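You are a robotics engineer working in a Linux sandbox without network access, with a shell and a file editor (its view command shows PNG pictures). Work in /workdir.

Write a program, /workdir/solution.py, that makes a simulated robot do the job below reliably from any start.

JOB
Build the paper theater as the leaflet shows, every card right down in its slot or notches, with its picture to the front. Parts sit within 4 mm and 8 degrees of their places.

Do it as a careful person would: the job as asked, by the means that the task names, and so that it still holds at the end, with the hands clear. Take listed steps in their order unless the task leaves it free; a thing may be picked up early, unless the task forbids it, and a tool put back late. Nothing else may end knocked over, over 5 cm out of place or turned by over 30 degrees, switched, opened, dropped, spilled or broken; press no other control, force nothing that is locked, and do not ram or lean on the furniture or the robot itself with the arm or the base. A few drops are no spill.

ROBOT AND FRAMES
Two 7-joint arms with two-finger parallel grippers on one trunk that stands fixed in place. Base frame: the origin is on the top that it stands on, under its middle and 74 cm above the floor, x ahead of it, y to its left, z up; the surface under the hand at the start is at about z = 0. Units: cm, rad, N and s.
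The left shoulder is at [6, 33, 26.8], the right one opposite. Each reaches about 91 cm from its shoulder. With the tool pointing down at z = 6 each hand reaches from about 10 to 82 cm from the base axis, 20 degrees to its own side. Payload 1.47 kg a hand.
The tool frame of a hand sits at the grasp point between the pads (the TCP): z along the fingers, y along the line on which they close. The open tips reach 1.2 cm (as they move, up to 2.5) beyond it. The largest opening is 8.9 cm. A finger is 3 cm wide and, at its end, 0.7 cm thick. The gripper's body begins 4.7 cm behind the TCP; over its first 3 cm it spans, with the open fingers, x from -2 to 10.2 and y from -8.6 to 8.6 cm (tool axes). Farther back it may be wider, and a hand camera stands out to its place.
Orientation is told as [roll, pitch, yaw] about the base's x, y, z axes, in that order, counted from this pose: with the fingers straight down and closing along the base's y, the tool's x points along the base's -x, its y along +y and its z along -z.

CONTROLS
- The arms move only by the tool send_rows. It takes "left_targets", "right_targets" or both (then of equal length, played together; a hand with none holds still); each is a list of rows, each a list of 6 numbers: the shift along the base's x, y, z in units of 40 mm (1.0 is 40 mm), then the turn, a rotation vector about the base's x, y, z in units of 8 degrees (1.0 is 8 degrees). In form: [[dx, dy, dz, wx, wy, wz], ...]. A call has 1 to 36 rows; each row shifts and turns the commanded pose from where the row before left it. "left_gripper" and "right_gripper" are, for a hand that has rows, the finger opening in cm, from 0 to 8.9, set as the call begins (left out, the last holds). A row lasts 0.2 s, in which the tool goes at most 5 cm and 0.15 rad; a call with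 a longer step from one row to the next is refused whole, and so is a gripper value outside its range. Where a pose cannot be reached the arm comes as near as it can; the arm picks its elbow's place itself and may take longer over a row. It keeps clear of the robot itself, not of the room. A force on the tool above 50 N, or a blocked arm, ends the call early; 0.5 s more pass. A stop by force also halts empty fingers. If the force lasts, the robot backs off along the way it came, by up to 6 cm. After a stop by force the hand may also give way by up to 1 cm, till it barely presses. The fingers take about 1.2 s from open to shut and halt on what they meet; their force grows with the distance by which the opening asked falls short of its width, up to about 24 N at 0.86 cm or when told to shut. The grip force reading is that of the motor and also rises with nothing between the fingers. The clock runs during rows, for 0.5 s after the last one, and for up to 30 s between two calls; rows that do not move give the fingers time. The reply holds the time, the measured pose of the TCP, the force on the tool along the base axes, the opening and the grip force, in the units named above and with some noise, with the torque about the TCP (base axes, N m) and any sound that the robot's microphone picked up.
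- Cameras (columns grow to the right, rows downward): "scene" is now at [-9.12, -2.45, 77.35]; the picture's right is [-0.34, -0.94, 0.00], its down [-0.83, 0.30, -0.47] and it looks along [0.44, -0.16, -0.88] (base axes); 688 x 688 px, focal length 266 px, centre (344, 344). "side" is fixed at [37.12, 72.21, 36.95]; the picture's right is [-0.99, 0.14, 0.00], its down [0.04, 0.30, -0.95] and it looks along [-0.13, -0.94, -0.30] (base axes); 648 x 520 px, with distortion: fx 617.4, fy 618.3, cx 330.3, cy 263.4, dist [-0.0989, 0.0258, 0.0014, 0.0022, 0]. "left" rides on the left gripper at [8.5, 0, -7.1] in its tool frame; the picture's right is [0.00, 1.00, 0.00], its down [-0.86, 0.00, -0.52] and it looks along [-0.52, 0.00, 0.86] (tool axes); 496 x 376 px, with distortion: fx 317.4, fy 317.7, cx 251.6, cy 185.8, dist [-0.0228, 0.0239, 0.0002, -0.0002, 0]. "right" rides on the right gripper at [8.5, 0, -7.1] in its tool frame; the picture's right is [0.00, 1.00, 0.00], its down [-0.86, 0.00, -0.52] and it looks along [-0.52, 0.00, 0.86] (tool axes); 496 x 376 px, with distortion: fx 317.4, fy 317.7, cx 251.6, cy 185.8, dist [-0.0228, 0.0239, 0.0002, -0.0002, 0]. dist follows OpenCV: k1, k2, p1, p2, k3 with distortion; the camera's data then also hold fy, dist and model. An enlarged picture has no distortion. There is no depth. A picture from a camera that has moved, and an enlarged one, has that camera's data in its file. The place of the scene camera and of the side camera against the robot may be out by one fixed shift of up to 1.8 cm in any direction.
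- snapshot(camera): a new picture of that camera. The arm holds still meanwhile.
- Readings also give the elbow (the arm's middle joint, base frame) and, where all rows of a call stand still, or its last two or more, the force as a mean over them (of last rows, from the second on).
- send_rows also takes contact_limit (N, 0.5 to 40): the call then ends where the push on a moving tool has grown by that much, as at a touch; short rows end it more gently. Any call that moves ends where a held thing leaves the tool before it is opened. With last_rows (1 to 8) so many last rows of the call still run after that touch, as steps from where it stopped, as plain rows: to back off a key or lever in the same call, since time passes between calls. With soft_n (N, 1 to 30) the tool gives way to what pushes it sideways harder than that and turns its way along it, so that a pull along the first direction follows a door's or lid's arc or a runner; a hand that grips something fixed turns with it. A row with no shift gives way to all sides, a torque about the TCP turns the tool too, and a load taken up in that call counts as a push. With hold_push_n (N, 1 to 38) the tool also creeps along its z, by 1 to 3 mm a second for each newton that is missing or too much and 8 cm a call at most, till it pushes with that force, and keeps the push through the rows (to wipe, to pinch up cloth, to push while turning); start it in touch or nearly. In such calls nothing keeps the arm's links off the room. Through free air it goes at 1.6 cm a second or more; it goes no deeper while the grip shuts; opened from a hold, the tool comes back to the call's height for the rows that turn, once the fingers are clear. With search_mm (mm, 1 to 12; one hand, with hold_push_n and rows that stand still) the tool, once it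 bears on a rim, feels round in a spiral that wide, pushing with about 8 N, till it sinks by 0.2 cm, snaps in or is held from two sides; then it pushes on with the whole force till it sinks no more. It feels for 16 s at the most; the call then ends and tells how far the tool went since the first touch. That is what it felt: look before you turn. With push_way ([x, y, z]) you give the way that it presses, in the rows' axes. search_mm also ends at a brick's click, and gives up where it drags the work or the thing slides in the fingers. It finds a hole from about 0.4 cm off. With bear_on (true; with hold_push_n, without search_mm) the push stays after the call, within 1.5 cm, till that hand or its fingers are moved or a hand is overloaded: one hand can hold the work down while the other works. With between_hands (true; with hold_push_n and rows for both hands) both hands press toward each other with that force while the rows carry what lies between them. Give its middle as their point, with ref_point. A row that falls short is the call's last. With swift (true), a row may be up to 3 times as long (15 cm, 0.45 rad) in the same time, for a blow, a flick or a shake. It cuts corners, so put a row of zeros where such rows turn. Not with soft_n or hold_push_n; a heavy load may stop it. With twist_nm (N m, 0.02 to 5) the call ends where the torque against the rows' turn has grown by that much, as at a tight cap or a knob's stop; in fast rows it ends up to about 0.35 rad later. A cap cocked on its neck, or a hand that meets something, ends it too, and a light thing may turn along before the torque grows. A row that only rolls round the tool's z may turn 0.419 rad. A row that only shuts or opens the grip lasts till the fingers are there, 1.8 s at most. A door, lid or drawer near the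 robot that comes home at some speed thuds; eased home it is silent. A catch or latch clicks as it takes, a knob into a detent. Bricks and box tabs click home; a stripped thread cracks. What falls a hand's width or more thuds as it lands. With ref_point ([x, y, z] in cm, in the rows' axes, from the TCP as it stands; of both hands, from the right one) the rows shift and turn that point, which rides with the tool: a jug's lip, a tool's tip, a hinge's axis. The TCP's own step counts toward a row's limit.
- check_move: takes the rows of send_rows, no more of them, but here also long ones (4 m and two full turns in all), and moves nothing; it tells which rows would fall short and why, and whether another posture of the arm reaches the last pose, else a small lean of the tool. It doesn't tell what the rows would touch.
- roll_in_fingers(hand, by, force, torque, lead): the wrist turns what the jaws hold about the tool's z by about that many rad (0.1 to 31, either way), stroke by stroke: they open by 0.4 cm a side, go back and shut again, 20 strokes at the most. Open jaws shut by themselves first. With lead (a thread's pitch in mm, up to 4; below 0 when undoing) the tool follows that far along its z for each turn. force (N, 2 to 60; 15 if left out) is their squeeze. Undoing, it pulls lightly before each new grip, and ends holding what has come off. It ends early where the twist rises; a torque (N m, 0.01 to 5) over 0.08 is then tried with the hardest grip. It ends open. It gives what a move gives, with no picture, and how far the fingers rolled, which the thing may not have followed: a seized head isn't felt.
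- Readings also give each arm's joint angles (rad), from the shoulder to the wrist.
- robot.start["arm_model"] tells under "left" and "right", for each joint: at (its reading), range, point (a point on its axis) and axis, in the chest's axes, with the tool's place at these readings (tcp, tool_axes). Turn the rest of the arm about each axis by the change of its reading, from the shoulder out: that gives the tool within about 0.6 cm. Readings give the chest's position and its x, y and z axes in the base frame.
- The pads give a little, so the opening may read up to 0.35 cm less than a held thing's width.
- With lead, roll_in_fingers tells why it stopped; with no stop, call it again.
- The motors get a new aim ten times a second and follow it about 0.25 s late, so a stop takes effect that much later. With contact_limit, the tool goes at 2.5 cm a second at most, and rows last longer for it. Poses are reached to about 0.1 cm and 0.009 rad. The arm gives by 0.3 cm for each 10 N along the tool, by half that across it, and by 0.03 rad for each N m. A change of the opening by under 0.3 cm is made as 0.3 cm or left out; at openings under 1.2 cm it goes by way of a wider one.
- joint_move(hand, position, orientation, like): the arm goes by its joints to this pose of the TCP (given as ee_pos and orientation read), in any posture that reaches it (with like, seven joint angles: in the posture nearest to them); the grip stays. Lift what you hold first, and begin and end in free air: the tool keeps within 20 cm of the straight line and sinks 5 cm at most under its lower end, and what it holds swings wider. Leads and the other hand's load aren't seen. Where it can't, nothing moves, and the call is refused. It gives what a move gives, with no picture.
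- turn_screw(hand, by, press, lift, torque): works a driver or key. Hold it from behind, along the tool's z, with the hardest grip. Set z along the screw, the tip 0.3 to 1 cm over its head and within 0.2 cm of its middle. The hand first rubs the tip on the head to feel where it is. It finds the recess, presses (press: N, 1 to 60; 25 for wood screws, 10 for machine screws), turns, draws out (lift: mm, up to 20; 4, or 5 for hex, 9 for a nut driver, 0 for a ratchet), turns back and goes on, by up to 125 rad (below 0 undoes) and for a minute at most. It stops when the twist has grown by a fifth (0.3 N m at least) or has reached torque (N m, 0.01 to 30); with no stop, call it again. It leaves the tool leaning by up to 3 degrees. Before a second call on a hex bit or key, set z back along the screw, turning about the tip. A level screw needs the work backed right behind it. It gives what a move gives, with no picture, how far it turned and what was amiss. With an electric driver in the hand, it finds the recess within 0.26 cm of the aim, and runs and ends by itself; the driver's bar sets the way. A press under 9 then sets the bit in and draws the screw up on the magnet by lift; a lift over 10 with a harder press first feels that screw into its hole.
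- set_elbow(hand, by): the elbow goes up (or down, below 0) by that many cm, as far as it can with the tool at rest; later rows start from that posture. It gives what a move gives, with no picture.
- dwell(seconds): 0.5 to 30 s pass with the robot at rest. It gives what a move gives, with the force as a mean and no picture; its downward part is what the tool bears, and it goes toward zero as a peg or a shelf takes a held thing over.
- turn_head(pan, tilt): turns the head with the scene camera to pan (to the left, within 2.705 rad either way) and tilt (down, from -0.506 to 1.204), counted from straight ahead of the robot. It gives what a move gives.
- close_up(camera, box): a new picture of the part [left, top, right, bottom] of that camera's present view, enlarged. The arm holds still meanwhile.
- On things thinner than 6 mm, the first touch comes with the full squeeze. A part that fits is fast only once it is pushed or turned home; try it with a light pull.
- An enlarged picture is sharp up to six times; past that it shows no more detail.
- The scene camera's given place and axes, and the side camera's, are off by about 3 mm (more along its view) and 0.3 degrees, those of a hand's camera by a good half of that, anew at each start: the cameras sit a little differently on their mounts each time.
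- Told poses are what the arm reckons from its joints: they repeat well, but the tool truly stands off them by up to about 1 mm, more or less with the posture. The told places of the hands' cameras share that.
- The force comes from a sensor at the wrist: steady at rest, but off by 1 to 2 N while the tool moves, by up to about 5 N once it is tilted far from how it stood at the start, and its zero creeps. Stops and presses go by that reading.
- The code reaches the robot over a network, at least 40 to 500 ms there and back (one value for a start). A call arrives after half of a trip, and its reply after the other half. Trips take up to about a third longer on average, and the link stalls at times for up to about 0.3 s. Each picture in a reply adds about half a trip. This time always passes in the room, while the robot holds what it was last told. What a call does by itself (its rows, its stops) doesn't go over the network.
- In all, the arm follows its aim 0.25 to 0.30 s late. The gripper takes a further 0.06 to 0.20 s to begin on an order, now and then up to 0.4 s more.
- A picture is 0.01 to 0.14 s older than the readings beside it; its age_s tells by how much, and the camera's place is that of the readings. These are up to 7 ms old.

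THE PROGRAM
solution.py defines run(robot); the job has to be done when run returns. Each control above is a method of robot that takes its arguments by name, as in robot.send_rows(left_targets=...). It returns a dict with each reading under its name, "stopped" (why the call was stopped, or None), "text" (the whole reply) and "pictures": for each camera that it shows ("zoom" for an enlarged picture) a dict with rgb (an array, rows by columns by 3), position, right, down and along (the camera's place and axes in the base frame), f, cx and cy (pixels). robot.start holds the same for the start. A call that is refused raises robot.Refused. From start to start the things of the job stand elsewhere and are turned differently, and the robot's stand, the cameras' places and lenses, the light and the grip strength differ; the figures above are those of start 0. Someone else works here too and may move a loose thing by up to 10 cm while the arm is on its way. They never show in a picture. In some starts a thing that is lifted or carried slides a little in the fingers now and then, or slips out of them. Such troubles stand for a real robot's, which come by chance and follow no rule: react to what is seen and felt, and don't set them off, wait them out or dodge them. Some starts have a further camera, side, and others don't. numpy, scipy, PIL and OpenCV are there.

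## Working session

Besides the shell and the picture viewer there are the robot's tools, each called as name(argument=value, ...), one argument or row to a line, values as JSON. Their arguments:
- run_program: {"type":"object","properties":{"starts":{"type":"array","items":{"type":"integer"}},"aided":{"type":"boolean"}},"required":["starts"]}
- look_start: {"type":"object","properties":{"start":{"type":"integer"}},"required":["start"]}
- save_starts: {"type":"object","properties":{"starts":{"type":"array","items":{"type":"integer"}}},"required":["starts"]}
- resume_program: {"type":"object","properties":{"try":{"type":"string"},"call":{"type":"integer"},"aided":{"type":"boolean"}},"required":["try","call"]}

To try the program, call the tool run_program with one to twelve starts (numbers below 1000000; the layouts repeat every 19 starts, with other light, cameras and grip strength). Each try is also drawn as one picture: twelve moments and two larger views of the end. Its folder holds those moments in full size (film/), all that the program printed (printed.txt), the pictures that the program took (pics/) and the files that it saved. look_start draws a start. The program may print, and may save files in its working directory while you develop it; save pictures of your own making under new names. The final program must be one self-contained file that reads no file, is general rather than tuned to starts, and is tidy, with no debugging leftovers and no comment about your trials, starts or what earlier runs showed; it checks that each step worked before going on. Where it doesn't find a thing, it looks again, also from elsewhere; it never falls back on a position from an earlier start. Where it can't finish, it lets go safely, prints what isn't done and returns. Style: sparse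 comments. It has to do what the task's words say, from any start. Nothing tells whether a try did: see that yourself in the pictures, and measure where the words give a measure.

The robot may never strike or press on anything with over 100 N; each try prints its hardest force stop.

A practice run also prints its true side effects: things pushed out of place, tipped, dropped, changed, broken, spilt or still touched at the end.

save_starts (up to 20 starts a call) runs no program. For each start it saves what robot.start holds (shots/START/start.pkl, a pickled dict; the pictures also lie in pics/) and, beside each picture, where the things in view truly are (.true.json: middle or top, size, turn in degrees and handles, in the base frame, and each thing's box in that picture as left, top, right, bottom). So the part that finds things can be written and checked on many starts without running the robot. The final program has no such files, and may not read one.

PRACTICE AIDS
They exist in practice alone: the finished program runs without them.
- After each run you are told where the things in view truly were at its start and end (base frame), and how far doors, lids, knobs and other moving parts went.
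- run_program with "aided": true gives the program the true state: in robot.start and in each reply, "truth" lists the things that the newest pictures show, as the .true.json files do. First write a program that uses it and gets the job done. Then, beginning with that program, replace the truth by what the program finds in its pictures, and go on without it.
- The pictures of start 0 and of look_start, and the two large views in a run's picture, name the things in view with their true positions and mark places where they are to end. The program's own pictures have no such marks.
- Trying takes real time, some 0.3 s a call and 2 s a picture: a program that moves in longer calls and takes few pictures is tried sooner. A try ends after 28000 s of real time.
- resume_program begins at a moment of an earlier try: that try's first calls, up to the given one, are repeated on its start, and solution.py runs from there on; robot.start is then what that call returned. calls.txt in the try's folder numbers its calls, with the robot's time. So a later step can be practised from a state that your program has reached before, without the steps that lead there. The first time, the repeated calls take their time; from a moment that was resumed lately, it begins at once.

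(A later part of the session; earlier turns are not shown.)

```bash
cd /workdir; cat dev/mk.py dev/wrap.py dev/seq.py; ls runs/047_start101 runs/047_start92; df -h . | tail -1
```

```text
#!/usr/bin/env python3
# mk.py [final] [cards=0,1] [resume=run:call] [extra=file]
import sys,glob,pickle,base64
code=''.join(open(f).read() for f in sorted(glob.glob('/workdir/src/*.py')))
a=dict(x.split('=',1) if '=' in x else (x,1) for x in sys.argv[1:])
if 'final' not in a:
    code+=open('/workdir/dev/wrap.py').read()
    if 'cards' in a: code+="DEV['cards']=[%s]\n"%a['cards']
    if 'resume' in a:
        run,call=a['resume'].split(':'); d=pickle.load(open(f'/workdir/runs/{run}/log.pkl','rb'))
        code+="DEV['resume']=%r\nDEV['start']=%r\n"%(base64.b64encode(d['states'][int(call)]),base64.b64encode(pickle.dumps({k:d['start'][k] for k in ('arm_model',)})))
        code+="DEV['ov']=%r\n"%base64.b64encode(pickle.dumps(d['ov']))
    if 'extra' in a: code+=''.join(open(f).read() for f in a['extra'].split(','))
    if 'py' in a: code+=a['py']+'\n'
compile(code,'solution.py','exec'); open('/workdir/solution.py','w').write(code); print(len(code.splitlines()),'lines')


# ======== development wrapper (not part of the final program)
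import pickle, traceback, time, base64
np.set_printoptions(precision=3, suppress=True, linewidth=220)
DEV = dict(cards=None, resume=None, extra=None)
class Proxy:
    def __init__(s, robot):
        s._r = robot; s.start = robot.start; s.Refused = robot.Refused; s.log = []; s.t = 0; s.truth = {}; s.n = 0; s.npic = 0
    def __getattr__(s, name):
        def f(**k):
            s.n += 1
            try: r = getattr(s._r, name)(**k)
            except s.Refused as e:
                print('   REFUSED #%d' % s.n, name, k.get('hand'), np.round(k.get('like', 0), 2), e); s.log.append((s.n, name, k, {'refused': str(e)})); raise
            s.t = r.get('t', s.t)
            s.npic += len(r.get('pictures') or {})
            slim = {a: b for a, b in r.items() if a != 'pictures'}
            slim['pictures'] = {c: {a: b for a, b in p.items() if a != 'rgb'} for c, p in (r.get('pictures') or {}).items()}
            s.log.append((s.n, name, k, slim))
            if r.get('stopped') and 'as much as was asked' not in r['stopped']: print('   STOP #%d' % s.n, name, r['stopped'][:200])
            for key in r:
                if 'out of reach' in key: print('   SHORT #%d' % s.n, r[key][:150])
                if 'sound' in key or 'hear' in key: print('   SOUND #%d' % s.n, key, r[key])
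            return r
        return f
def boards(b): return dict(base=b.base, sky=b.holders[0], arch=b.holders[1])
def fp(p): return '(%.2f %.2f %.2f°)' % (p[0, 3], p[1, 3], math.degrees(yaw_of(p)))
def wrap_method(cls, name, after):
    orig = getattr(cls, name)
    def f(self, *a, **k):
        try: r = orig(self, *a, **k)
        except Exception as e:
            if not hasattr(e, 'told'): e.told = 1; print('   ! #%d %s: %s %s' % (PX.n, name, type(e).__name__, e))
            raise
        if after: after(self, r, *a, **k)
        return r
    setattr(cls, name, f)
_fit_board, _fit_card, _camera_fix = fit_board, fit_card, camera_fix
LAST = {}; FITS = []
def fit_board(view, board, pose, cards, reach):
    r = _fit_board(view, board, pose, cards, reach); LAST['b'] = (r, inverse(pose) @ r.pose, reach)
    FITS.append(('board', PX.npic, [k for k, b in boards(BD).items() if b is board][0], view.pose, pose, [(c.name, l) for c, l in cards], reach, tuple(r), np.packbits(view.clear))); return r
def fit_card(view, card, pose, *a, **k):
    r = _fit_card(view, card, pose, *a, **k); LAST['c'] = r if LAST.get('cn') != PX.n or r.quality > LAST['c'].quality else LAST['c']; LAST['cn'] = PX.n
    FITS.append(('card', PX.npic, card.name, view.pose, pose, a, k, tuple(r), np.packbits(view.clear))); return r
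def camera_fix(*a):
    r = _camera_fix(*a); print('  camera_fix', r[0][:3, 3], rotvec(r[0]) * 1000, fp(r[1].pose), 'q%.2f n%d' % r[1][1:]); return r
def _look(self, r, hand, board, *a, **k):
    f, d, reach = LAST['b']; print('  #%d look %s q%.2f n%d reach %g d%s' % (PX.n, fp(board.pose), f.quality, f.count, reach, fp(d)))
def _show(self, r, *a):
    d = inverse(self.plan.hold) @ self.hold; print('  #%d show q%.2f d' % (PX.n, LAST['c'].quality), d[[0, 2], 3], '%.2f°' % math.degrees(rotvec(d)[1]), 'raw', np.round((inverse(self.rig.tool(self.hand) @ self.plan.hold) @ LAST['c'].pose)[[0, 2], 3], 2))
def _plan(self, p, card, *a):
    LAST['hold'] = p.hold; t = inverse(p.hold)
    print('== %s #%d t%.0f %s cost %.1f lean %.0f u %.1f' % (card.name, PX.n, PX.t, p.hand, p.cost, math.degrees(math.atan2(-t[0, 2], -t[2, 2])), t[0, 3]))
    STATES[PX.n] = snapshot_state(BD)
STATES = {}
def berth_state(b, c, berth):
    if berth is None: return None
    if berth in c.seats + c.rests: return (c.seats + c.rests).index(berth)
    return (b.boards.index(berth.board), berth.local, berth.depth)
def berth_from(b, c, s):
    return None if s is None else (c.seats + c.rests)[s] if isinstance(s, int) else Berth(b.boards[s[0]], s[1], s[2])
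OV = {}
def snapshot_state(b):
    cur = LAST.get('cur', b.cards[0])
    if b.overview is not None and not OV:
        v = b.overview.view
        OV.update(view={k: x for k, x in v.__dict__.items() if k not in ('rgb', 'clear')}, jpg=cv2.imencode('.jpg', v.rgb.astype(np.uint8), [1, 93])[1], boards=[x.pose for x in b.boards], joints={h: b.rig.joints(h) for h in HANDS})
    return pickle.dumps(dict(boards={k: v.pose for k, v in boards(b).items()}, cards=[(berth_state(b, c, c.berth), c.home, c.facing_known) for c in b.cards], mount=b.mount_error, head=b.head_error,
        trail=b.trail, cur=b.cards.index(cur), origin=berth_state(b, cur, b.tried.origin), headview={k: (v if k not in ('rgb', 'clear') else None) for k, v in b.rig.head.__dict__.items()}))
def restore_state(b, blob):
    d = pickle.loads(base64.b64decode(blob)); OV.update(pickle.loads(base64.b64decode(DEV['ov'])))
    v = View(dict(PX.start['pictures']['scene'], rgb=cv2.imdecode(OV['jpg'], 1))); v.__dict__.update(OV['view'])
    for x, p in zip(b.boards, OV['boards']): x.pose = p
    joints = b.rig.joints; b.rig.joints = lambda h: OV['joints'][h]; b.overview = b.sighting(v, np.array([25, 0, 0])); b.rig.joints = joints
    for k, v in d['boards'].items(): boards(b)[k].pose = v
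    for c, (s, home, fk) in zip(b.cards, d['cards']): c.berth, c.home, c.facing_known = berth_from(b, c, s), home, fk
    b.mount_error, b.head_error, b.trail = d['mount'], d['head'], d['trail']
    cur = b.cards[d['cur']]; DEV['first'] = d['cur']; DEV['origin'] = (cur, berth_from(b, cur, d['origin']))
    b.rig.head = View(PX.start['pictures']['scene']); b.rig.head.__dict__.update({k: v for k, v in d['headview'].items() if v is not None})
_line = Rig.line
def line(self, hand, poses, pace=2.5, limit=None, rest=0):
    r = _line(self, hand, poses, pace, limit, rest)
    if pace < 0.3 or not r:
        hold = BD.hold if BD.card is not None else np.eye(4)
        e = inverse(poses[-1] @ hold) @ self.tool(hand) @ hold
        print('    #%d line %s z%.2f err' % (PX.n, 'ok  ' if r else 'STOP', (self.tool(hand) @ hold)[2, 3]), np.round(e[:3, 3], 2), np.round(rotvec(e) * 1000), 'F', self.state[hand + '_ft_force'], self.opening(hand), limit)
    return r
Rig.line = line
_swing = Rig.swing
def swing(self, hand, pose, posture):
    r = _swing(self, hand, pose, posture); d = self.joints(hand) - posture
    if np.abs(d).max() > 0.4: print('    #%d swing posture off' % PX.n, d)
    return r
Rig.swing = swing
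wrap_method(Builder, 'look', _look); wrap_method(Builder, 'show', _show); wrap_method(Planner, 'plan', _plan)
wrap_method(Builder, 'search', lambda s, r, v, b: r and print('  #%d found' % PX.n, b.name, fp(b.pose)))
wrap_method(Builder, 'calibrate', lambda s, r, h: print('  head', h, apply(s.head_error[h], (15, 0, 29)) - (15, 0, 29), rotvec(s.head_error[h]) * 1000))
for _n in ('advance', 'calibrate_mount', 'find'): wrap_method(Builder, _n, None)
wrap_method(Builder, 'feed_in', lambda s, r, *a: print('  fed %.2f' % r))
wrap_method(Builder, 'press_home', lambda s, r, *a: print('  pressed %.2f' % r))
wrap_method(Planner, 'press_plan', lambda s, r, *a: print('  press with', r[0], 'yaw %.0f cost %.1f' % (math.degrees(yaw_of(inverse(r[1]) @ TOOL_DOWN)), r[2].cost)))
def pose_text(card, p): return 'c(%.1f %.1f %.1f) n%s up%s' % (*apply(p, card.centre), np.round(p[:3, 1], 2), np.round(p[:3, 2], 2))
TRUE = {}
def true_text(card):
    key = 'notched rail' if 'rail' in card.name else card.name; ts = [t for t in BD.rig.state.get('truth', []) if t['name'].startswith(key)]
    return ' '.join('T%s y%.0f t%.0f' % (t['centre'], t['yaw'], t['tilt']) for t in ts)
_verdict = Hunt.verdict
def verdict(self, *a):
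    t = time.process_time(); r = _verdict(self, *a)
    print('  #%d verdict n%d r%.2f l%.2f' % (PX.n, len(self.sightings), *r[1:]), pose_text(self.card, r[0]), 'mid', np.round(apply(r[0], (0, 0, self.card.height / 2)), 1), true_text(self.card)); FITS.append(('verdict', PX.npic, self.card.name, r, [s.view.pose for s in self.sightings])); return r
Hunt.verdict = verdict
_recover = Builder.recover
def recover(self, card):
    STATES[PX.n] = snapshot_state(self); print('>> recover %s #%d t%.0f' % (card.name, PX.n, PX.t)); _recover(self, card)
    if card.berth: print('  berth', card.berth.board.name, fp(card.berth.local), card.facing_known)
Builder.recover = recover
def _grasp(self, g):
    if not g.plan: return print('  no grasp')
    h = inverse(g.plan.hold); print('  grasp %s c%.1f lean %.0f tip(%.1f %.1f) pitch %.0f z%s -> %s' % (g.plan.hand, g.cost, math.degrees(math.atan2(-h[0, 2], -h[2, 2])), *apply(h, (0, 0, TIP))[::2], math.degrees(math.asin((inverse(self.pose) @ g.tool)[1, 2])), np.round(g.tool[:3, 2], 2), g.plan.landing.berth and g.plan.landing.berth.board.name))
wrap_method(Salvage, 'grasp', _grasp)
wrap_method(Salvage, 'slide', lambda s, r: print('  slide', r and '%s c%.1f n%d %s lean %.0f edge %.2f turn %.0f to %s' % (r.hand, r.cost, len(r.tools), 'press' if r.bears_down else 'shove', math.degrees(math.acos(min(1, -r.tools[0][2, 2]))), s.terrain.edge, math.degrees(yaw_of(r.tools[-1] @ inverse(r.tools[0]))), pose_text(s.card, r.tools[-1] @ inverse(r.tools[1 - r.bears_down]) @ s.pose))))
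wrap_method(Rig, 'wipe', lambda s, r, h, p, f: print('    #%d wiped err' % PX.n, np.round((s.tool(h) - p[-1])[:3, 3], 2), np.round(rotvec(s.tool(h) @ inverse(p[-1])) * 1000), 'F', s.state[h + '_ft_force']))
wrap_method(Builder, 'lay_down', lambda s, r: print('  #%d laid down' % PX.n, s.trail[0]))
wrap_method(Builder, 'shut_on', lambda s, r, c, h, *a: s.tried.poses and print('  #%d shut' % PX.n, r, s.rig.opening(h), s.rig.state[h + '_ft_force']))
wrap_method(Builder, 'survey', lambda s, r: print('  edge %.2f' % table_edge(s.overview)))
_pict = shows_a_picture
def shows_a_picture(view, card, pose):
    r = _pict(view, card, pose); print('    picture', r, 'front toward camera', view.eye(pose)[1] < 0); return r
_marks = rim_marks; MARKS = {}
def rim_marks(view, card, others):
    r = _marks(view, card, others); MARKS.setdefault(card.name, []).extend(r); return r
def _astray(self, r):
    print('  #%d inspected' % PX.n, ' '.join('%s %.2f/%d' % (k.split()[0], np.mean(v or [0]), len(v)) for k, v in MARKS.items()), '! ASTRAY %s' % [c.name for c in r] if r else ''); MARKS.clear()
    if r and 'truth' in self.rig.state: report(self.rig.state['truth'], 'NOW')
wrap_method(Builder, 'astray', _astray)
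def report(truth, tag='TRUTH'):
    b = [t for t in truth if t['name'] == 'theater base']
    if not b: return print('NO BASE IN TRUTH')
    pose = planar(*b[0]['centre'][:2], deg(b[0]['yaw'])); out = []; bad = 0
    mine = BD.base.pose
    if mine is not None and abs(wrap(yaw_of(mine) - yaw_of(pose))) < deg(0.7) and norm((mine - pose)[:2, 3]) < 0.15: pose = planar(*b[0]['centre'][:2], yaw_of(mine))
    for c in BD.cards:
        want = apply(c.seats[0].local, (0, 0, c.height / 2)); key = 'notched rail' if 'rail' in c.name else c.name
        ts = [t for t in truth if t['name'].startswith(key)]
        if not ts: out.append(c.name + ' ?'); continue
        t = min(ts, key=lambda t: norm(apply(inverse(pose), t['centre']) - want)); e = apply(inverse(pose), t['centre']) - want
        a = math.degrees(wrap(deg(t['yaw']) - yaw_of(pose @ c.seats[0].local))); a = (a + 90) % 180 - 90 if 'rail' in c.name else a
        ok = norm(e) < 0.4 and abs(a) < 8 and t['tilt'] < 8; bad += not ok
        out.append('%s%s %.2f %.2f %.2f y%.0f t%d' % ('' if ok else 'BAD ', c.name.split()[0], *e, a, t['tilt']))
    print(tag + ' bad=%d:' % bad, ' | '.join(out))
_init = Builder.__init__
def init(self, robot):
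    global BD
    _init(self, robot); BD = self
    if DEV['resume']:
        restore_state(self, DEV['resume']); self.prepare = lambda: None
Builder.__init__ = init
_advance = Builder.advance
def advance(self, card):
    if card.home or (DEV['cards'] is not None and self.cards.index(card) not in DEV['cards']): return True
    LAST['cur'] = card
    if DEV.get('origin') and DEV['origin'][0] is card: self.tried.origin = DEV.pop('origin')[1] or self.tried.origin
    r = _advance(self, card)
    if r and DEV['extra']: DEV['extra'](self, card)
    return r
Builder.advance = advance
_run = run
def run(robot):
    global PX
    PX = Proxy(robot)
    if DEV['resume'] and 'arm_model' not in robot.start: PX.start = {**pickle.loads(base64.b64decode(DEV['start'])), **{k: v for k, v in robot.start.items() if k != 'pictures'}}
    if DEV['resume']: PX.start = dict(PX.start); PX.start['pictures'] = {'scene': dict(rgb=np.zeros((688, 688, 3), np.uint8), right=[1,0,0], down=[0,1,0], along=[0,0,1], position=[0,0,0], f=1, cx=1, cy=1)}
    t0 = time.process_time(); import sys; out = sys.stdout; sys.stdout = open('log.txt', 'w', buffering=1)
    try: _run(PX)
    except Trouble as e: print('GAVE UP', e)
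    except Exception: traceback.print_exc(file=__import__('sys').stdout)
    finally:
        try:
            BD.head_view(apply(BD.base.pose, corners((-12, 12, -10, 10, 0, 17))), 'left')
            if 'truth' in BD.rig.state: report(BD.rig.state['truth'])
        except Exception: traceback.print_exc(file=__import__('sys').stdout)
        print('END t%.0f calls %d pics %d cpu %.0f' % (PX.t, PX.n, PX.npic, time.process_time() - t0))
        sys.stdout = out; print(' '.join(l[:60].strip() for l in open('log.txt') if l.startswith(('TRUTH bad', 'Not fin', 'Traceback', 'END')))[:200])
        pickle.dump(dict(log=PX.log, states=STATES, ov=OV, fits=FITS, start={k: v for k, v in PX.start.items() if k != 'pictures'}), open('log.pkl', 'wb'))
import glob,json,os,sys
from PIL import Image
for d in sys.argv[1:]:
    seq=''
    for f in sorted(glob.glob(d+'/pics/*.json'),key=lambda f:int(os.path.basename(f).split('_')[0])):
        n,k=os.path.basename(f).split('_')[:2]
        if int(n)==0: continue
        if 'zoom' in k: seq+=' W%s '%n if json.load(open(f))['f']/Image.open(f[:-4]+'png').size[0]<1.33 else 's'
        else: seq+=k[0].upper()
    print(d.split('start')[1],seq.replace('  ',' ')[:420])
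runs/047_start101:
calls.txt
film
film.png
pics
printed.txt
solution.py

runs/047_start92:
calls.txt
film
film.png
pics
printed.txt
solution.py
/dev/vda        252G  6.0G   76G   8% /
```

```bash
cd /workdir; python3 dev/seq.py runs/047_start*; cat dev/mont.py; head -5 runs/047_start101/calls.txt; wc -l runs/047_start101/calls.txt
```

```text
100 S W007 W008 W010 RLLsLLLLssRRRRs W078 W079 W080 RRsRRRRsRRRRRsRRRLLsLLLRRsRRLLsLLRRsRR W298 RRRLLsLLLLsLLRRsRRRRsRRLLsLL W436 RRR
101 S W006 sLLLLssRRRRs W052 W053 W055 RRsRRLLsLLLRRsRRRLLsLLsLLLRRsRRLLsLLRR W279 sRRR W303 sR W321 W322 RRRR W352 W353 RR W374 W375 R W395 W396 R W414 W415 R W432 W433 R W450 W451 R W468 W469 R W486 W487 R W503 W504 R W520 W521 R W537 W538 R W554 W555 R W571 W572 R W591 W592 R W606 W607 R W623 W624 R W644 W645 R W665 W666 RsRRR W721 RRRLLsLLLLsLLRRsRRRRsRRLLsLL W848 RRR
102 S W007 W008 sLLLLssRRRRs W055 W056 W058 RRsRRLLsLLLRRsRRRLLsLLLRRsRRLLsLLRRsRR W288 LLLLLsLLLLsLLRRsRRRRsRRLLsLL W427 LLL
91 S W007 W008 W010 RLLRRsLLLLssRRRRs W087 W088 R W093 RRsRRRRsRRRRsRRRRR W195 W196 RRRR W225 W226 RRRR W254 W255 RRRR W281 W282 RRRR W308 W309 RRR W331 W332 RRRRRR W366 W367 RRRRRRRRR W402 RRRRRRRsRRRRRRRRRR W488 W489 RR W499 RRRR W526 W527 RRR W548 W549 RRR W563 RRRR W589 W590 RRR W613 W614 RRR W637 W638 RRR W660 W661 R W677 W678 RsRRR W713 RRRRRsRRRR W757 RRRsRRRRsRRRRsRR W827 RRRRRsRR W860 sRRRRsRRRRsRRRRsRRRRsRRR W
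92 S W006 sLLLLssRRRRs W051 W052 W054 RRsRRLLsLLLRRsRRRLLsLLLRRsRRLLsLLRRsRR W281 RRRLLsLLLLsLLRRsRRRRsRRRRsRR W428 RRRR W450 sRRRRRRRRRRsRRRRRRRRRRsLLLLLLLLLLsLLLLLLLLLLsRRRRRRRRR W642 sRRRRRRRRRRsLLLLLLLLLLsLLLLLLLLLLsRRRRRRRRRsRRRRRRRRRR W844 sLLLLLLLLLLsLLLLLLLLLLsLLLLLLLLLLsRRRRRRRRRR W1006 sLLLLLLLLLLsLLLLLLLLLLsLLLLLLLLLLsRRRRRRRRR W1166 sLLLLLLLLLLsLLLLLLLLLLsLLLLLLLLLLsRRRRRRRRRR W1326 sLLLLLLLLLLsLLLLLLLLLLsLL
93 S W007 W008 sLLLLssRRRRs W054 W055 W057 RRsRRLLsLLLRRsRRRLLsLLLRRsRRLLsLLRRsRR W271 LLLLLsLLLLLsLLLRRsRRRRRsRRsRRLLsLL W468 LLL
94 S W006 sLLLLssRRRRs W051 W052 W054 RRsRRRRsRRRRRsRRRRRsRRRRRsRRLLsLLRRsRR W273 RRRLLsLLLLsLLRRsRRRRsRRLLsLL W406 RRR
95 S W006 W007 W009 RLLRRsLLLLssRRRRs W089 W090 W091 RRsRRRLLsLLLRRsRRRRRsRRRRRsRRLLsLLRRsRR W305 RRRLLsLLLLsLLRRsRRRRsRRLLsLL W439 RRR
96 S W009 W010 sLLLLssRRRRs W058 W059 W061 RRsRRLLsLLLRRsRRRLLsLLLRRsRRLLsLLRRsRRR W306 LLLLLsLLLLsLLRRsRRRRsRRLLssLL W446 LLL
97 S W007 W008 sLLLLssRRRRs W056 W057 W059 RRsRRRLLsLLLRRsRRRLLsLLLRRsRRLLsLLLLsLL W284 RRRLLsLLRRsRRRRRsRRRRsRRLLsLL W427 RRR
98 S W009 W010 sLLLLssRRRRs W058 W059 W061 RRsRRLLsLLLRRsRRRLLsLLLRRsRRLLsLLLLsLLL W310 LLLLLsLLLLsLLRRsRRRRsRRLLsLL W461 LLL
99 S W009 W010 sLLLLssRRRRs W056 W057 W059 RRsRRLLsLLRRsRRRRsRRRRR W202 sRRRRRRsRRR W254 LLLL W277 LLL W291 sLLLLLsRRRRRRsLLLLLsLLLRRsRRLLsLLRR W477 sRRRRRRRsRRRRRsRRRRRRRRRRsRR W590 W591 LLLL W613 LLL W627 sLLLLLsRRRRsLLLLLsLLLLssLLLRRsRRRRsRRLLsLL W833 LLL
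import glob,os,sys,cv2,numpy as np
# mont.py out cols w run:n,n,n ...
out,cols,w=sys.argv[1],int(sys.argv[2]),int(sys.argv[3]); ims=[]
for a in sys.argv[4:]:
    run,ns=a.split(':'); fs={int(os.path.basename(f).split('_')[0]):f for f in glob.glob('/workdir/runs/%s/pics/*.png'%run)}
    for x in ns.split(','):
        lo,hi=(map(int,x.split('-')) if '-' in x else (int(x),int(x)))
        for n in sorted(k for k in fs if lo<=k<=hi):
            im=cv2.resize(cv2.imread(fs[n]),(w,w*3//4),interpolation=cv2.INTER_AREA); cv2.putText(im,'%s %s'%(run.split('start')[1],os.path.basename(fs[n])[:-4]),(3,16),0,0.55,(0,0,255),2); ims.append(im)
ims+=[np.zeros_like(ims[0])]*(-len(ims)%cols)
cv2.imwrite(out,np.vstack([np.hstack(ims[i:i+cols]) for i in range(0,len(ims),cols)]))
1 3.7 s joint_move
2 7.4 s joint_move
3 8.7 s turn_head
4 8.8 s snapshot
5 8.9 s close_up
792 runs/047_start101/calls.txt
```

```bash
cd /workdir; cat src/c_vision.py; sed -n 1,110p src/c_vision2.py
```

```text
# ---------------------------------------------------------------- pictures

WOOD = np.array([2.5, -1.5, -0.25], np.float32)
PALE = np.array([1.3, 0.3, 0.3], np.float32)
MOUTH = 0.195
CARD_PLANE = turn(x=np.pi / 2)


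class View:
    """A picture, its camera, and the parts of it that known things hide."""

    def __init__(self, picture):
        self.rgb = picture["rgb"].astype(np.float32)
        self.pose = np.eye(4)
        self.pose[:3] = np.column_stack([picture[key] for key in ("right", "down", "along", "position")])
        self.focal = np.array([picture["f"], picture.get("fy", picture["f"])])
        self.centre = np.array([picture["cx"], picture["cy"]]) - 0.5
        self.lens = picture.get("dist", np.zeros(5))
        self.clear = np.pad(np.ones(np.subtract(self.rgb.shape[:2], 4), np.uint8), 2)

    def project(self, points):
        local = apply(inverse(self.pose), points)
        flat = np.clip(local[..., :2] / np.maximum(local[..., 2:], 0.1), -4, 4)
        k1, k2, p1, p2, _ = self.lens
        square = (flat ** 2).sum(-1, keepdims=True)
        bent = flat * (1 + k1 * square + k2 * square ** 2 + 2 * (flat @ (p2, p1))[..., None]) + square * (p2, p1)
        return bent * self.focal + self.centre

    def sample(self, points):
        """The colours at a grid of points, and which of them are in plain sight."""
        pixels = self.project(points).astype(np.float32)
        return (cv2.remap(self.rgb, pixels, None, cv2.INTER_LINEAR),
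                cv2.remap(self.clear, pixels, None, cv2.INTER_NEAREST) > 0)

    def eye(self, pose):
        """The camera's place in another frame."""
        return apply(inverse(pose), self.pose[:3, 3])

    def pixel(self, pose):
        return norm(self.eye(pose)) / self.focal[0]

    def behind(self, solids):
        """This view without the parts that convex solids hide."""
        view = copy.copy(self)
        view.clear = self.clear.copy()
        if len(solids):
            for pixels in np.clip(self.project(np.array(solids)), -3000, 3000).astype(np.int32):
                hull = cv2.convexHull(pixels)
                cv2.fillConvexPoly(view.clear, hull, 0)
                cv2.polylines(view.clear, [hull], True, 0, 4)
        return view


def hand_solids(tool, opening, count=None):
    return [apply(tool, corners(box)) for box in hand_boxes(opening)[:count]]


def card_solids(card, pose, floor=0.0, lean=0.02):
    """Convex pieces that cover a card above a height, with room for a slight lean."""
    solids = np.array([corners((a, b, -1, 1, max(low, floor), high))
                       for a, b, low, high in card.strips if high > floor])
    solids[..., 1] *= HALF_THICK + lean * solids[..., 2]
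    return list(apply(pose, solids))


def tint_share(view, card, pose):
    """How much of a card's face shows the card's main hue, and how much of the face is in sight."""
    colours, clear = view.sample(apply(pose, card.inside[card.inside[:, 2] > 0.3 * card.height])[None])
    hue, saturation, _ = cv2.cvtColor(colours / 255, cv2.COLOR_RGB2HSV)[0].T
    alike = (np.abs(wrap(np.radians(hue - card.hue))) < deg(22)) & (saturation > 0.15)
    return (alike & clear[0]).sum() / (clear.sum() + 1), clear.mean()


def shows_a_picture(view, card, pose):
    """Whether the face turned to the camera is many-coloured; the backs are plain."""
    face = upright(np.stack(np.meshgrid(np.arange(200) / 10 - 10, np.arange(150) / 10), -1),
                   math.copysign(HALF_THICK, view.eye(pose)[1]))
    colours, clear = view.sample(apply(pose, face))
    inner = cv2.erode(card.mask * clear, np.ones((5, 5)), borderValue=0) > 0
    if inner.sum() < 100:
        return None
    off = np.log(colours[inner] + 8)
    off -= np.median(off, axis=0)
    return bool(np.percentile(norm(off - off.mean(1, keepdims=True)), 93) > 0.105)


Edges = namedtuple("Edges", "points normals")
Fit = namedtuple("Fit", "pose quality count")


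def flat_edges(loops, z, step, margin=0.0):
    points, normals = outline_samples(loops, step, margin)
    return Edges(np.insert(points, 2, z, axis=1), np.insert(normals, 2, 0, axis=1))


def joined(parts):
    return Edges(*(np.vstack(column) for column in zip(*parts)))


def chosen(edges, which):
    return Edges(edges.points[which], edges.normals[which])


def facing(edges, eye):
    """How squarely the side faces at these edges are turned to the eye."""
    sight = eye - edges.points
    return (sight * edges.normals).sum(1) / norm(sight)


def board_edges(board, eye):
    """A board's outline and its slots' rims; the normals point away from the wood."""
    a, b = board.half_size
    outline = flat_edges([[(-a, -b), (a, -b), (a, b), (-a, b)]], board.top, 0.6, 0.8)
    side_shows = facing(outline, eye)
    outline.points[side_shows > 0.3, 2] = 0
    outline = chosen(outline, (side_shows < 0.03) | (side_shows > 0.3))
    rims = [[(u - half + 0.07, v - MOUTH), (u - half + 0.07, v + MOUTH),
             (u + half - 0.07, v + MOUTH), (u + half - 0.07, v - MOUTH)] for u, v, half in board.slots]
    return joined([outline, flat_edges(rims, board.top, 0.7, 0.15)])


def rim_edges(cards):
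    """Both sides of the top rims of those cards that make up the theater's frame."""
    parts = []
    for card, local in cards:
        if local[2, 3] + card.height > 13:
            points = outline_samples(card.loops, 0.5, 0.3)[0]
            top = points[points[:, 1] > card.height - 0.01]
            parts += [Edges(apply(local, upright(top, side * HALF_THICK)), np.tile(side * local[:3, 1], (len(top), 1)))
                      for side in (-1, 1)]
    return joined(parts)


def card_edges(card, eye):
    """A card's outline in its own plane: that of the near face, and of the far one where it shows."""
    step = 0.08 * math.sqrt(card.half_width + card.height)
    edges = flat_edges(card.loops, math.copysign(HALF_THICK, eye[2]), step, 0.06)
    far = chosen(edges, facing(edges, eye) > 0.35)
    return joined([edges, Edges(far.points * (1, 1, -1), far.normals)])


def edge_strength(view, pose, edges, offsets, inside, blur=1.0):
    """How sharply the colour changes at offsets along the normals; inside is the colour that must fall."""
    points = apply(pose, edges.points[:, None] + offsets[:, None] * edges.normals[:, None])
    along = (np.cross(edges.normals, (0, 0, 0.08)) @ pose[:3, :3].T)[:, None]
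    colours, clear = view.sample(points)
    colours = (colours + view.sample(points + along)[0] + view.sample(points - along)[0]) / 3
    pixel = view.pixel(pose) / (offsets[1] - offsets[0])
    width = max(0.7 * pixel, blur)
    slope = gaussian_filter1d(colours, width, axis=1, order=1, mode="nearest") * math.hypot(width, pixel)
    level = (colours[clear].mean() if clear.any() else 0) + 30
    return (norm(slope) if inside is None else -slope @ inside) / (0.06 * level) * clear, clear


def levers(edges, eye):
    """How far each edge seems to move along its normal for small shifts and turns of its frame."""
    sight = eye - edges.points
    normals = edges.normals.copy()
    normals[:, 2] = -(normals * sight).sum(1) / sight[:, 2]
    return np.hstack([normals, np.cross(edges.points, normals)])


def vote(view, pose, edges, inside, reach, swing):
    """The pose, within a reach and a swing in the edges' plane, at which most of them show."""
    lever = levers(edges, view.eye(pose))[:, [0, 1, 5]]
    arm = np.abs(lever[:, 2]).max()
    grain = max(reach, swing * arm / 1.5) / 12
    count = math.ceil((1.5 * reach + swing * arm) / (grain / 2)) + 2
    strength, clear = edge_strength(view, pose, edges, np.arange(-count, count + 1) * grain / 2, inside, 1.5)
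    strength = maximum_filter1d(np.tanh(strength / 2.5), 3, axis=1)
    strength = np.where(clear, strength, strength[clear].mean() if clear.any() else 0)
    spans = [np.linspace(-span, span, 1 + 2 * math.ceil(span * scale / grain))
             for span, scale in ((reach, 1), (reach, 1), (swing, arm))]
    moves = np.stack(np.meshgrid(*spans), -1).reshape(-1, 3)
    places = np.rint(moves @ lever.T / (grain / 2)).astype(int) + count
    scores = strength[np.arange(len(lever)), places].sum(1) - norm(moves * (1, 1, arm)) / reach
    return pose @ planar(*moves[scores.argmax()])


def nearest_edges(view, pose, edges, inside, reach):
    """The edges in sight, how far off their places they show, and which of them show at all."""
    offsets = np.linspace(-1.25 * reach, 1.25 * reach, 41)
    strength, clear = edge_strength(view, pose, edges, offsets, inside)
    seen = clear.all(1)
    strength = strength[seen]
    peaks = (strength[:, 1:-1] > strength[:, :-2]) & (strength[:, 1:-1] >= strength[:, 2:])
    best = (peaks * strength[:, 1:-1] * short_of((offsets[1:-1] / (1.3 * reach)) ** 2, 1)).argmax(1)
    rows = np.arange(len(best))
    before, at, after = (strength[rows, best + k] for k in range(3))
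    between = np.clip(0.5 * (before - after) / np.minimum(before - 2 * at + after, -1e-6), -0.5, 0.5)
    off = offsets[best + 1] + between * (offsets[1] - offsets[0])
    return chosen(edges, seen), off, peaks[rows, best] & (at > 0.45) & (np.abs(off) < reach)


def robust_solve(lever, off, scale, prior, so_far):
    """Least squares in which outliers count for little and the whole move is pulled toward zero."""
    move = np.zeros(lever.shape[1])
    pull = 1 / np.square(prior)
    for _ in range(6):
        weights = 1 / (scale ** 2 + (off - lever @ move) ** 2)
        move = np.linalg.solve((lever.T * weights) @ lever + np.diag(pull), lever.T @ (weights * off) - pull * so_far)
    return move


def refine(view, pose, edges, inside, prior):
    """Fits edges closely; the quality is the share of those in sight that show at their places."""
    slack = 0.1 + 0.5 * view.pixel(pose)
    total = np.zeros(6)
    for reach in (2.2 * slack, 1.6 * slack, 1.4 * slack):
        seen, off, shows = nearest_edges(view, pose, edges, inside, reach)
        lever = levers(seen, view.eye(pose))
        move = robust_solve(lever[shows], off[shows], 0.4 * reach, prior, total)
        total += move
        pose = pose @ nudge(move)
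    good = shows & (np.abs(off - lever @ move) < slack)
    across = np.abs(seen.normals[:, 0]) > 0.7
    return Fit(pose, min((good[part].sum() + 2) / (part.sum() + 2) for part in (across, ~across)), good.sum())


def without_cards(view, board, pose, cards):
    return view.behind([solid for card, local in cards
                        for solid in card_solids(card, pose @ local, board.top - local[2, 3])])


def fit_board(view, board, pose, cards, reach):
    """Fits a board near a pose; cards are (card, pose on the board) for those that stand on it."""
    def model(at):
        # With both rails on, the frame hides the base and is fitted in its stead.
        if sum(local[2, 3] > board.top for _, local in cards) > 1:
            return view, at, rim_edges(cards), PALE
        return without_cards(view, board, at, cards), at, board_edges(board, view.eye(at)), WOOD

    def fit_from(at, span):
        while span > 0.3:
            at = vote(*model(at), span, span / 14)
            span /= 4
        return refine(*model(at), (0.1, 0.1, 0.5 if from_head else 0.001 * eye[2], 1e-4, 1e-4, 0.01))

    eye = view.eye(pose)
    from_head = eye[2] > 60
    heights = (0, -1.2, 1.2) if from_head and reach else (0,)
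    fits = [fit_from(pose @ shift(*height * eye / eye[2]), reach) for height in heights]
    return max(fits, key=lambda fit: fit.quality)


def fit_card(view, card, pose, reach, swing):
    """Fits a card's outline in the plane in which it is expected."""
    middle = shift(y=card.height / 2)
    plane = pose @ CARD_PLANE
    edges = card_edges(card, view.eye(plane))
    about_middle = edges._replace(points=edges.points - middle[:3, 3])
    while reach > 0.2:
        plane = vote(view, plane @ middle, about_middle, None, reach, swing) @ inverse(middle)
        reach, swing = reach / 3.5, swing / 3.5
    fit = refine(view, plane, edges, None, (0.3, 0.3, 1, 1e-4, 1e-4, 0.05))
    sight = view.eye(fit.pose @ middle)
    onto_plane = shift(*-(inverse(plane) @ fit.pose)[2, 3] * sight / sight[2])
    return fit._replace(pose=fit.pose @ onto_plane @ inverse(CARD_PLANE))


def held_guesses(view, card, tool, count):
    """Poses between the pads, turned by any angle, at which much of a card's outline shows."""
    cell, half = 0.15, 200
    grid = np.stack(np.meshgrid(*[np.arange(-half, half + 1) * cell] * 2), -1)
    colours, clear = view.sample(apply(tool, upright(grid)))
    along_z, along_x = np.gradient(np.log(cv2.GaussianBlur(colours, (0, 0), 0.8) + 15), axis=(0, 1))
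    slopes = (along_x + 1j * along_z) ** 2
    field = (slopes.sum(-1) / (np.abs(slopes).sum(-1) + 0.004) * ~grown(~clear, 3)).ravel()
    rim, outward = (spread_over(column, 100) for column in outline_samples(card.loops, 0.1))
    pads = upright(np.mgrid[-card.half_width - 2:card.half_width + 2:0.2, -2:card.height + 2:0.2].reshape(2, -1).T)
    scores, poses = [], []
    for angle in np.arange(0, 2 * np.pi, 0.25 / norm(card.points - card.centre).max()):
        rim_cells, pad_cells = (np.rint(apply(turn(y=angle), points) / cell).astype(int) @ (1, 0, len(grid))
                                for points in (upright(rim), pads))
        ways = apply(turn(y=angle), upright(outward)) @ (1, 0, -1j)
        matches = (field[rim_cells - pad_cells[:, None] + field.size // 2] @ ways ** 2).real
        scores.append(matches.max())
        poses.append(tool @ turn(y=angle) @ shift(*-pads[matches.argmax()]))
    peaks = np.where(scores == maximum_filter1d(scores, 7, mode="wrap"), scores, 0)
    return [poses[best] for best in np.argsort(-peaks)[:count]]


def fit_held(view, card, tool, hold):
    """Fits a held card, which may have slid or hang by its very rim; a fallen one may face the other way."""
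    def rank(fit):
        agrees = not card.facing_known and shows_a_picture(view, card, fit.pose) == (view.eye(fit.pose)[1] < 0)
        return fit.quality + 1.5 * fit.count / max(other.count + 1 for other in fits) + 0.4 * agrees

    fits = [fit_card(view, card, tool @ hold, 0.7, 0.08)]
    if fits[0].quality < 0.9 or not card.facing_known:
        for flip in [np.pi * (hold[1, 1] < 0)] if card.facing_known else (0, np.pi):
            guesses = held_guesses(view, card, tool @ turn(z=flip), 3)
            fits += [fit_card(view, card, guess, 0.5, 0.05) for guess in guesses]
    if max(fits, key=rank).quality < 0.76:
        for sag in np.copysign((0.1, 0.2), tool[2, 1]):
            hinge = tool @ shift(z=TIP) @ turn(x=sag) @ shift(z=-TIP) @ inverse(tool)
            fit = fit_card(view, card, hinge @ tool @ hold, 1, 0.15)
            fits.append(fit._replace(pose=inverse(hinge) @ fit.pose))
    return max(fits, key=rank)


def fit_finger(view, tool):
    """The pose of a tool, shut on a card, at which its nearer finger shows."""
    back = tool @ shift(-0.025, math.copysign(0.87, view.eye(tool)[1]), TIP - 0.055) @ CARD_PLANE
    outline = flat_edges([[(-1.55, -3.7), (1.55, -3.7), (1.55, 0), (-1.55, 0)]], 0, 0.15, 0.35)
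    edges = chosen(outline, outline.normals[:, 1] > -0.5)
    own_colour = np.median(view.sample(apply(back, edges.points[None] / 2 - (0, 1, 0)))[0][0], axis=0)
    view = copy.copy(view)
    view.rgb = np.dstack([100 * np.tanh(norm(np.log((view.rgb + 15) / (own_colour + 15))) / 0.7)] * 3)
    likeness = -np.ones(3) / 3
    rough = vote(view, back, edges, 0.3 * likeness, 0.7, 0)
    fit = refine(view, rough, edges, likeness, (0.3, 0.3, 1e-4, 1e-4, 1e-4, 1e-4))
    return fit.pose @ inverse(back) @ tool if fit.quality > 0.65 else tool


def camera_fix(views, board, pose):
    """From views of a bare board all round: the camera's error on its mount, the board's pose, the scatter."""
    fix, total = np.eye(4), np.zeros(12)
    prior = np.repeat([0.25, 0.003, 1, 1e-4], 3)
    prior[8], prior[11] = 1e-3, 0.1
    for reach in (0.9, 0.5, 0.3, 0.2, 0.2):
        rows, offs, seen_count = [], [], 0
        for told in views:
            view = copy.copy(told)
            view.pose = told.pose @ fix
            seen, off, shows = nearest_edges(view, pose, board_edges(board, view.eye(pose)), WOOD, reach)
            lever = levers(seen, view.eye(pose))[shows]
            to_camera = inverse(view.pose) @ pose
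            normals = lever[:, :3] @ to_camera[:3, :3].T
            rows.append(np.hstack([-normals, -np.cross(apply(to_camera, seen.points[shows]), normals), lever]))
            offs.append(off[shows])
            seen_count += len(off)
        rows, offs = np.vstack(rows), np.concatenate(offs)
        move = robust_solve(rows, offs, 0.4 * reach, prior, total)
        total += move
        fix, pose = fix @ nudge(move[:6]), pose @ nudge(move[6:])
    good = np.abs(offs - rows @ move) < 0.12
    return fix, Fit(levelled(pose), good.sum() / (seen_count + 1), good.sum())


def woodiness(view, points):
    """From -1 to 1, how much a grid of points shows the colour of wood; 0 where they are hidden."""
    colours, clear = view.sample(points)
    red, blue = colours[..., 0], colours[..., 2]
    return (np.clip(((red - blue) / (red + blue + 5) - 0.14) / 0.06, -1, 1) * clear).astype(np.float32)


def is_a_slot_off(view, board, pose, cards):
    """Whether the wood goes on beyond the front or the back of a board at this pose."""
    view, (a, b) = without_cards(view, board, pose, cards), board.half_size
    strips = [[[(u, v, z) for u in np.linspace(1 - a, a - 1, 20)] for z in (0, board.top)] for v in (-b - 1.3, b + 1.3)]
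    return any(woodiness(view, apply(pose, strip)).min(0).mean() > 0.6 for strip in strips)


def board_guesses(view, board, middle, span, count):
    """Poses round a middle at which a patch of wood of a board's size shows."""
    cell, half = 0.5, 30
    extents = np.add(span, half * cell)
    x, y = (centre + np.arange(-extent, extent + cell, cell) for centre, extent in zip(middle, extents))
    wood = woodiness(view, np.stack(np.broadcast_arrays(x[None], y[:, None], board.top), -1))
    grid = np.stack(np.meshgrid(*[np.arange(-half, half + 1) * cell] * 2), -1)
    yaws = np.radians(np.arange(0, 180, 5))
    scores = []
    for yaw in yaws:
        out = (np.abs(grid @ turn(z=yaw)[:2, :2]) - board.half_size).max(-1)
        template = 0.3 * (out < 0) + 0.7 * ((out < 0) & (out > -2)) - 1.0 * ((out > 0) & (out < 2))
        scores.append(cv2.matchTemplate(wood, (template / np.abs(template).sum()).astype(np.float32), cv2.TM_CCORR))
    scores = np.array(scores)
    for _ in range(count):
        k, row, column = np.unravel_index(scores.argmax(), scores.shape)
        if scores[k, row, column] < 0.2:
            return
        yield planar(x[column + half], y[row + half], yaws[k])
        alike = np.abs(wrap(2 * (yaws - yaws[k]))) < 1.2
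        scores[alike, max(row - 12, 0):row + 13, max(column - 12, 0):column + 13] = -1


# ---------------------------------------------------------------- finding a fallen card

SLOT_KIND, HIDING_KIND = 4, 5
CELL = 0.35
IN_PLANE = np.array([1, 0.1, 1, 0.1, 1, 0.1])
GRID = np.array([144, 144, 60])


def sight_lines(view):
    """Unit vectors along every second pixel's line of sight."""
    rows, columns = np.mgrid[:view.rgb.shape[0]:2, :view.rgb.shape[1]:2]
    flat = (np.stack([columns, rows], -1) - view.centre) / view.focal
    flat = cv2.undistortPoints(flat.reshape(-1, 1, 2), np.eye(3), np.array(view.lens, float)).reshape(flat.shape)
    lines = np.insert(flat, 2, 1, axis=-1) @ view.pose[:3, :3].T
    return (lines / norm(lines)[..., None]).astype(np.float32)


def over_slots(board, local, half_width):
    return np.any([(np.abs(local[..., 0] - u) < half + half_width - MOUTH) & (np.abs(local[..., 1] - v) < half_width)
                   for u, v, half in board.slots], 0)


def known_hits(eye, lines, boards, cards, spheres):
    """For the table (kind 0), each board (1 to 3) and all else that is known: how far lines of sight go to it."""
    yield 0, -eye[2] / np.minimum(lines[..., 2], -1e-3)
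    for kind, board in enumerate(boards, 1):
        local, origin = lines @ board.pose[:3, :3] + 1e-9, apply(inverse(board.pose), eye)
        box = np.array([(-board.half_size[0], -board.half_size[1], 0), (*board.half_size, board.top)])
        ends = (box - origin)[:, None, None] / local
        near, far = ends.min(0).max(-1), ends.max(0).min(-1)
        reach = np.where(near < far, near, np.inf)
        yield kind, reach
        yield SLOT_KIND, np.where(over_slots(board, origin + near[..., None] * local, MOUTH), reach - 0.01, np.inf)
    for card in cards:
        local, origin = lines @ card.berth.pose[:3, :3] + 1e-9, apply(inverse(card.berth.pose), eye)
        widened = cv2.dilate(np.pad(card.mask, 5), np.ones((5, 5)))
        for side in np.linspace(-1, 1, 5) * (0.25 + 0.02 * card.height):
            reach = (side - origin[1]) / local[..., 1]
            pixels = ((origin + reach[..., None] * local)[..., ::2] * 10 + (105, 5)).astype(np.float32)
            hit = cv2.remap(widened, pixels, None, cv2.INTER_NEAREST) & (reach > 0)
            yield HIDING_KIND, np.where(hit, reach, np.inf)
    for *centre, radius in spheres[norm(spheres[:, :3] - eye) > spheres[:, 3] + 3]:
        along = lines @ (centre - eye)
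        inside = radius ** 2 + along ** 2 - norm(centre - eye) ** 2
        yield HIDING_KIND, np.where((inside > 0) & (along > 0), along - np.sqrt(np.abs(inside)), np.inf)


def rim_marks(view, card, others):
    """For those points of a standing card's pale top rim that are in sight, whether it shows there."""
    pose, eye = card.berth.pose, view.pose[:3, 3]
    rim = Edges(*map(upright, outline_samples(card.loops[:1], 0.2, 0.05)))
    points = rim.points[(facing(rim, view.eye(pose)) > 0.4) & (rim.points[:, 2] > max(0.6 * card.height, 3.3))]
    if not len(points):
        return []
    sight = apply(pose, points) - eye
    lines = (sight / norm(sight)[:, None])[None]
    reach = np.min([reach for _, reach in known_hits(eye, lines, [], others, MAST_SPHERES)], 0)
    lean = round(0.5 * card.height) if card.berth.is_slot else 4
    colours, clear = view.sample(apply(pose, points[:, None] + np.arange(-9 - lean, 10 + lean)[:, None] * (0, 0.05, 0)))
    pale = np.log(colours @ PALE + 15)[clear.all(1) & (reach[0] > norm(sight))]
    marks = pale[:, 9:-9] - np.minimum(pale[:, :-18], pale[:, 18:]) > 0.15
    return list(max(marks.T, key=np.sum))


class Sighting:
    """A view compared with the known scene, at half its resolution."""

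    def __init__(self, view, boards, cards, spheres, middle):
        self.view, eye, lines = view, view.pose[:3, 3], sight_lines(view)
        self.depth = np.where(view.clear[::2, ::2], np.inf, 0).astype(np.float32)
        self.kinds = np.full(self.depth.shape, HIDING_KIND, np.uint8)
        for kind, reach in known_hits(eye, lines, boards, cards, spheres):
            self.kinds[reach < self.depth] = kind
            self.depth = np.minimum(self.depth, reach, dtype=np.float32)
        colours = np.log(cv2.GaussianBlur(view.rgb, (0, 0), 0.8) + 8)
        near = norm((eye + lines * self.depth[..., None] - middle)[..., :2]) < 26
        self.strange = self.strangeness(colours[::2, ::2], near)
        slope = np.hypot(*(norm(cv2.Sobel(colours, -1, *way)) for way in ((1, 0), (0, 1)))) / 8
        slope = cv2.dilate(slope, np.ones((5, 5)))[::2, ::2]
        self.plain = (cv2.morphologyEx(self.kinds, cv2.MORPH_GRADIENT, np.ones((3, 3))) == 0) & (self.kinds < SLOT_KIND)
        self.edgy = np.tanh((slope - 1.5 * np.median(slope) - 0.02) / 0.06) * ~grown(~self.plain, 3)

    def strangeness(self, colours, near):
        """From -1 where the table's, a board's or a slot's own colour shows to 1 where it does not; 0 if unknown."""
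        shade = colours.mean(-1)
        tint = colours - shade[..., None]
        strange, judged = np.ones(shade.shape, np.float32), np.zeros(shade.shape, bool)
        for kind in range(SLOT_KIND):
            region = self.kinds == kind
            sample = near & ~grown(~region, 3)
            if sample.sum() < 80:
                continue
            light = shade - np.median(shade[sample])
            terms = np.stack([np.ones_like(light), np.clip(light, -1.2, 0.3)], -1)
            off = norm(tint - np.median(tint[sample], axis=0))
            for _ in range(3):
                alike = sample & (off < 2.5 * np.median(off[sample]))
                usual = np.linalg.solve(terms[alike].T @ terms[alike] + np.diag([0, 3.0]), terms[alike].T @ tint[alike])
                off = norm(tint - terms @ usual)
            odd = np.clip(off / (1.6 * np.median(off[sample]) + 0.015 + 0.05 * short_of(light, -0.3)) - 1.8, -1, 1)
            odd = np.maximum(odd, np.clip((np.abs(light) - 0.6) / 0.3, -1, 0.3 if kind else -1))
            around = grown(region, 5)
            if kind:
                slots = around & (self.kinds == SLOT_KIND)
                odd[slots] = np.clip((cv2.erode(light, np.ones((3, 3))) + 0.45) / 0.2, -1, 1)[slots]
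                region |= slots
            strange[around] = np.minimum(strange, odd)[around]
            judged |= region
```

```bash
cd /workdir; ls runs/047_start101/pics | grep png | tr '\n' ' ' | cut -c1-1200; echo; ls runs/047_start92/pics | grep png | sort -n | head -90 | tr '\n' ' '; echo; sed -n 135,205p runs/047_start92/calls.txt | awk '{printf "%s:%s ", $1, $4}'
```

```text
000_left.png 000_right.png 000_scene.png 000_side.png 005_scene.png 006_zoom.png 007_zoom.png 014_left.png 018_left.png 021_left.png 025_left.png 029_zoom.png 030_zoom.png 036_right.png 040_right.png 043_right.png 047_right.png 051_zoom.png 052_zoom.png 053_zoom.png 055_zoom.png 059_right.png 062_right.png 073_zoom.png 079_right.png 082_right.png 094_left.png 097_left.png 105_zoom.png 111_left.png 114_left.png 123_left.png 134_right.png 137_right.png 144_zoom.png 148_right.png 150_right.png 158_right.png 168_left.png 171_left.png 178_zoom.png 181_left.png 184_left.png 197_zoom.png 200_left.png 202_left.png 210_left.png 220_right.png 222_right.png 230_zoom.png 233_right.png 235_right.png 244_left.png 246_left.png 254_zoom.png 257_left.png 259_left.png 269_right.png 272_right.png 279_zoom.png 280_zoom.png 284_right.png 289_right.png 292_right.png 303_zoom.png 304_zoom.png 309_right.png 321_zoom.png 322_zoom.png 326_right.png 329_right.png 334_right.png 337_right.png 352_zoom.png 353_zoom.png 358_right.png 361_right.png 374_zoom.png 375_zoom.png 379_right.png 395_zoom.png 396_zoom.png 400_right.png 414_zoom.png 415_zoom.png 419_right.png 432_zoom.png 433_zoom.png 437_right.png 450_zoo

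000_left.png 000_right.png 000_scene.png 000_side.png 005_scene.png 006_zoom.png 007_zoom.png 014_left.png 017_left.png 021_left.png 024_left.png 028_zoom.png 029_zoom.png 035_right.png 039_right.png 043_right.png 046_right.png 050_zoom.png 051_zoom.png 052_zoom.png 054_zoom.png 058_right.png 061_right.png 072_zoom.png 078_right.png 081_right.png 092_left.png 095_left.png 103_zoom.png 106_left.png 109_left.png 119_left.png 130_right.png 133_right.png 140_zoom.png 144_right.png 146_right.png 154_right.png 164_left.png 167_left.png 174_zoom.png 177_left.png 180_left.png 188_left.png 198_right.png 201_right.png 208_zoom.png 211_right.png 214_right.png 224_left.png 226_left.png 233_zoom.png 236_left.png 239_left.png 257_right.png 259_right.png 267_zoom.png 270_right.png 272_right.png 281_zoom.png 286_right.png 289_right.png 292_right.png 297_left.png 300_left.png 309_zoom.png 314_left.png 317_left.png 333_left.png 336_left.png 345_zoom.png 348_left.png 350_left.png 361_right.png 363_right.png 370_zoom.png 373_right.png 375_right.png 384_right.png 386_right.png 393_zoom.png 396_right.png 399_right.png 406_right.png 408_right.png 415_zoom.png 419_right.png 421_right.png 428_zoom.png 433_right.png 
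135:snapshot 136:send_rows 137:snapshot 138:send_rows 139:send_rows 140:send_rows 141:send_rows 142:joint_move 143:send_rows 144:close_up 145:joint_move 146:send_rows 147:snapshot 148:send_rows 149:snapshot 150:send_rows 151:send_rows 152:send_rows 153:send_rows 154:send_rows 155:send_rows 156:joint_move 157:snapshot 158:send_rows 159:send_rows 160:send_rows 161:send_rows 162:send_rows 163:joint_move 164:joint_move 165:joint_move 166:snapshot 167:send_rows 168:snapshot 169:send_rows 170:send_rows 171:send_rows 172:send_rows 173:joint_move 174:send_rows 175:close_up 176:joint_move 177:send_rows 178:snapshot 179:send_rows 180:snapshot 181:send_rows 182:send_rows 183:send_rows 184:send_rows 185:send_rows 186:joint_move 187:joint_move 188:joint_move 189:snapshot 190:send_rows 191:snapshot 192:send_rows 193:send_rows 194:send_rows 195:send_rows 196:joint_move 197:send_rows 198:close_up 199:joint_move 200:send_rows 201:snapshot 202:send_rows 203:snapshot 204:send_rows 205:send_rows 
```

```bash
cd /workdir; python3 dev/mont.py /tmp/m.png 3 620 047_start92:180,188,289 047_start101:202,210,289
```

```text
(no output)
```

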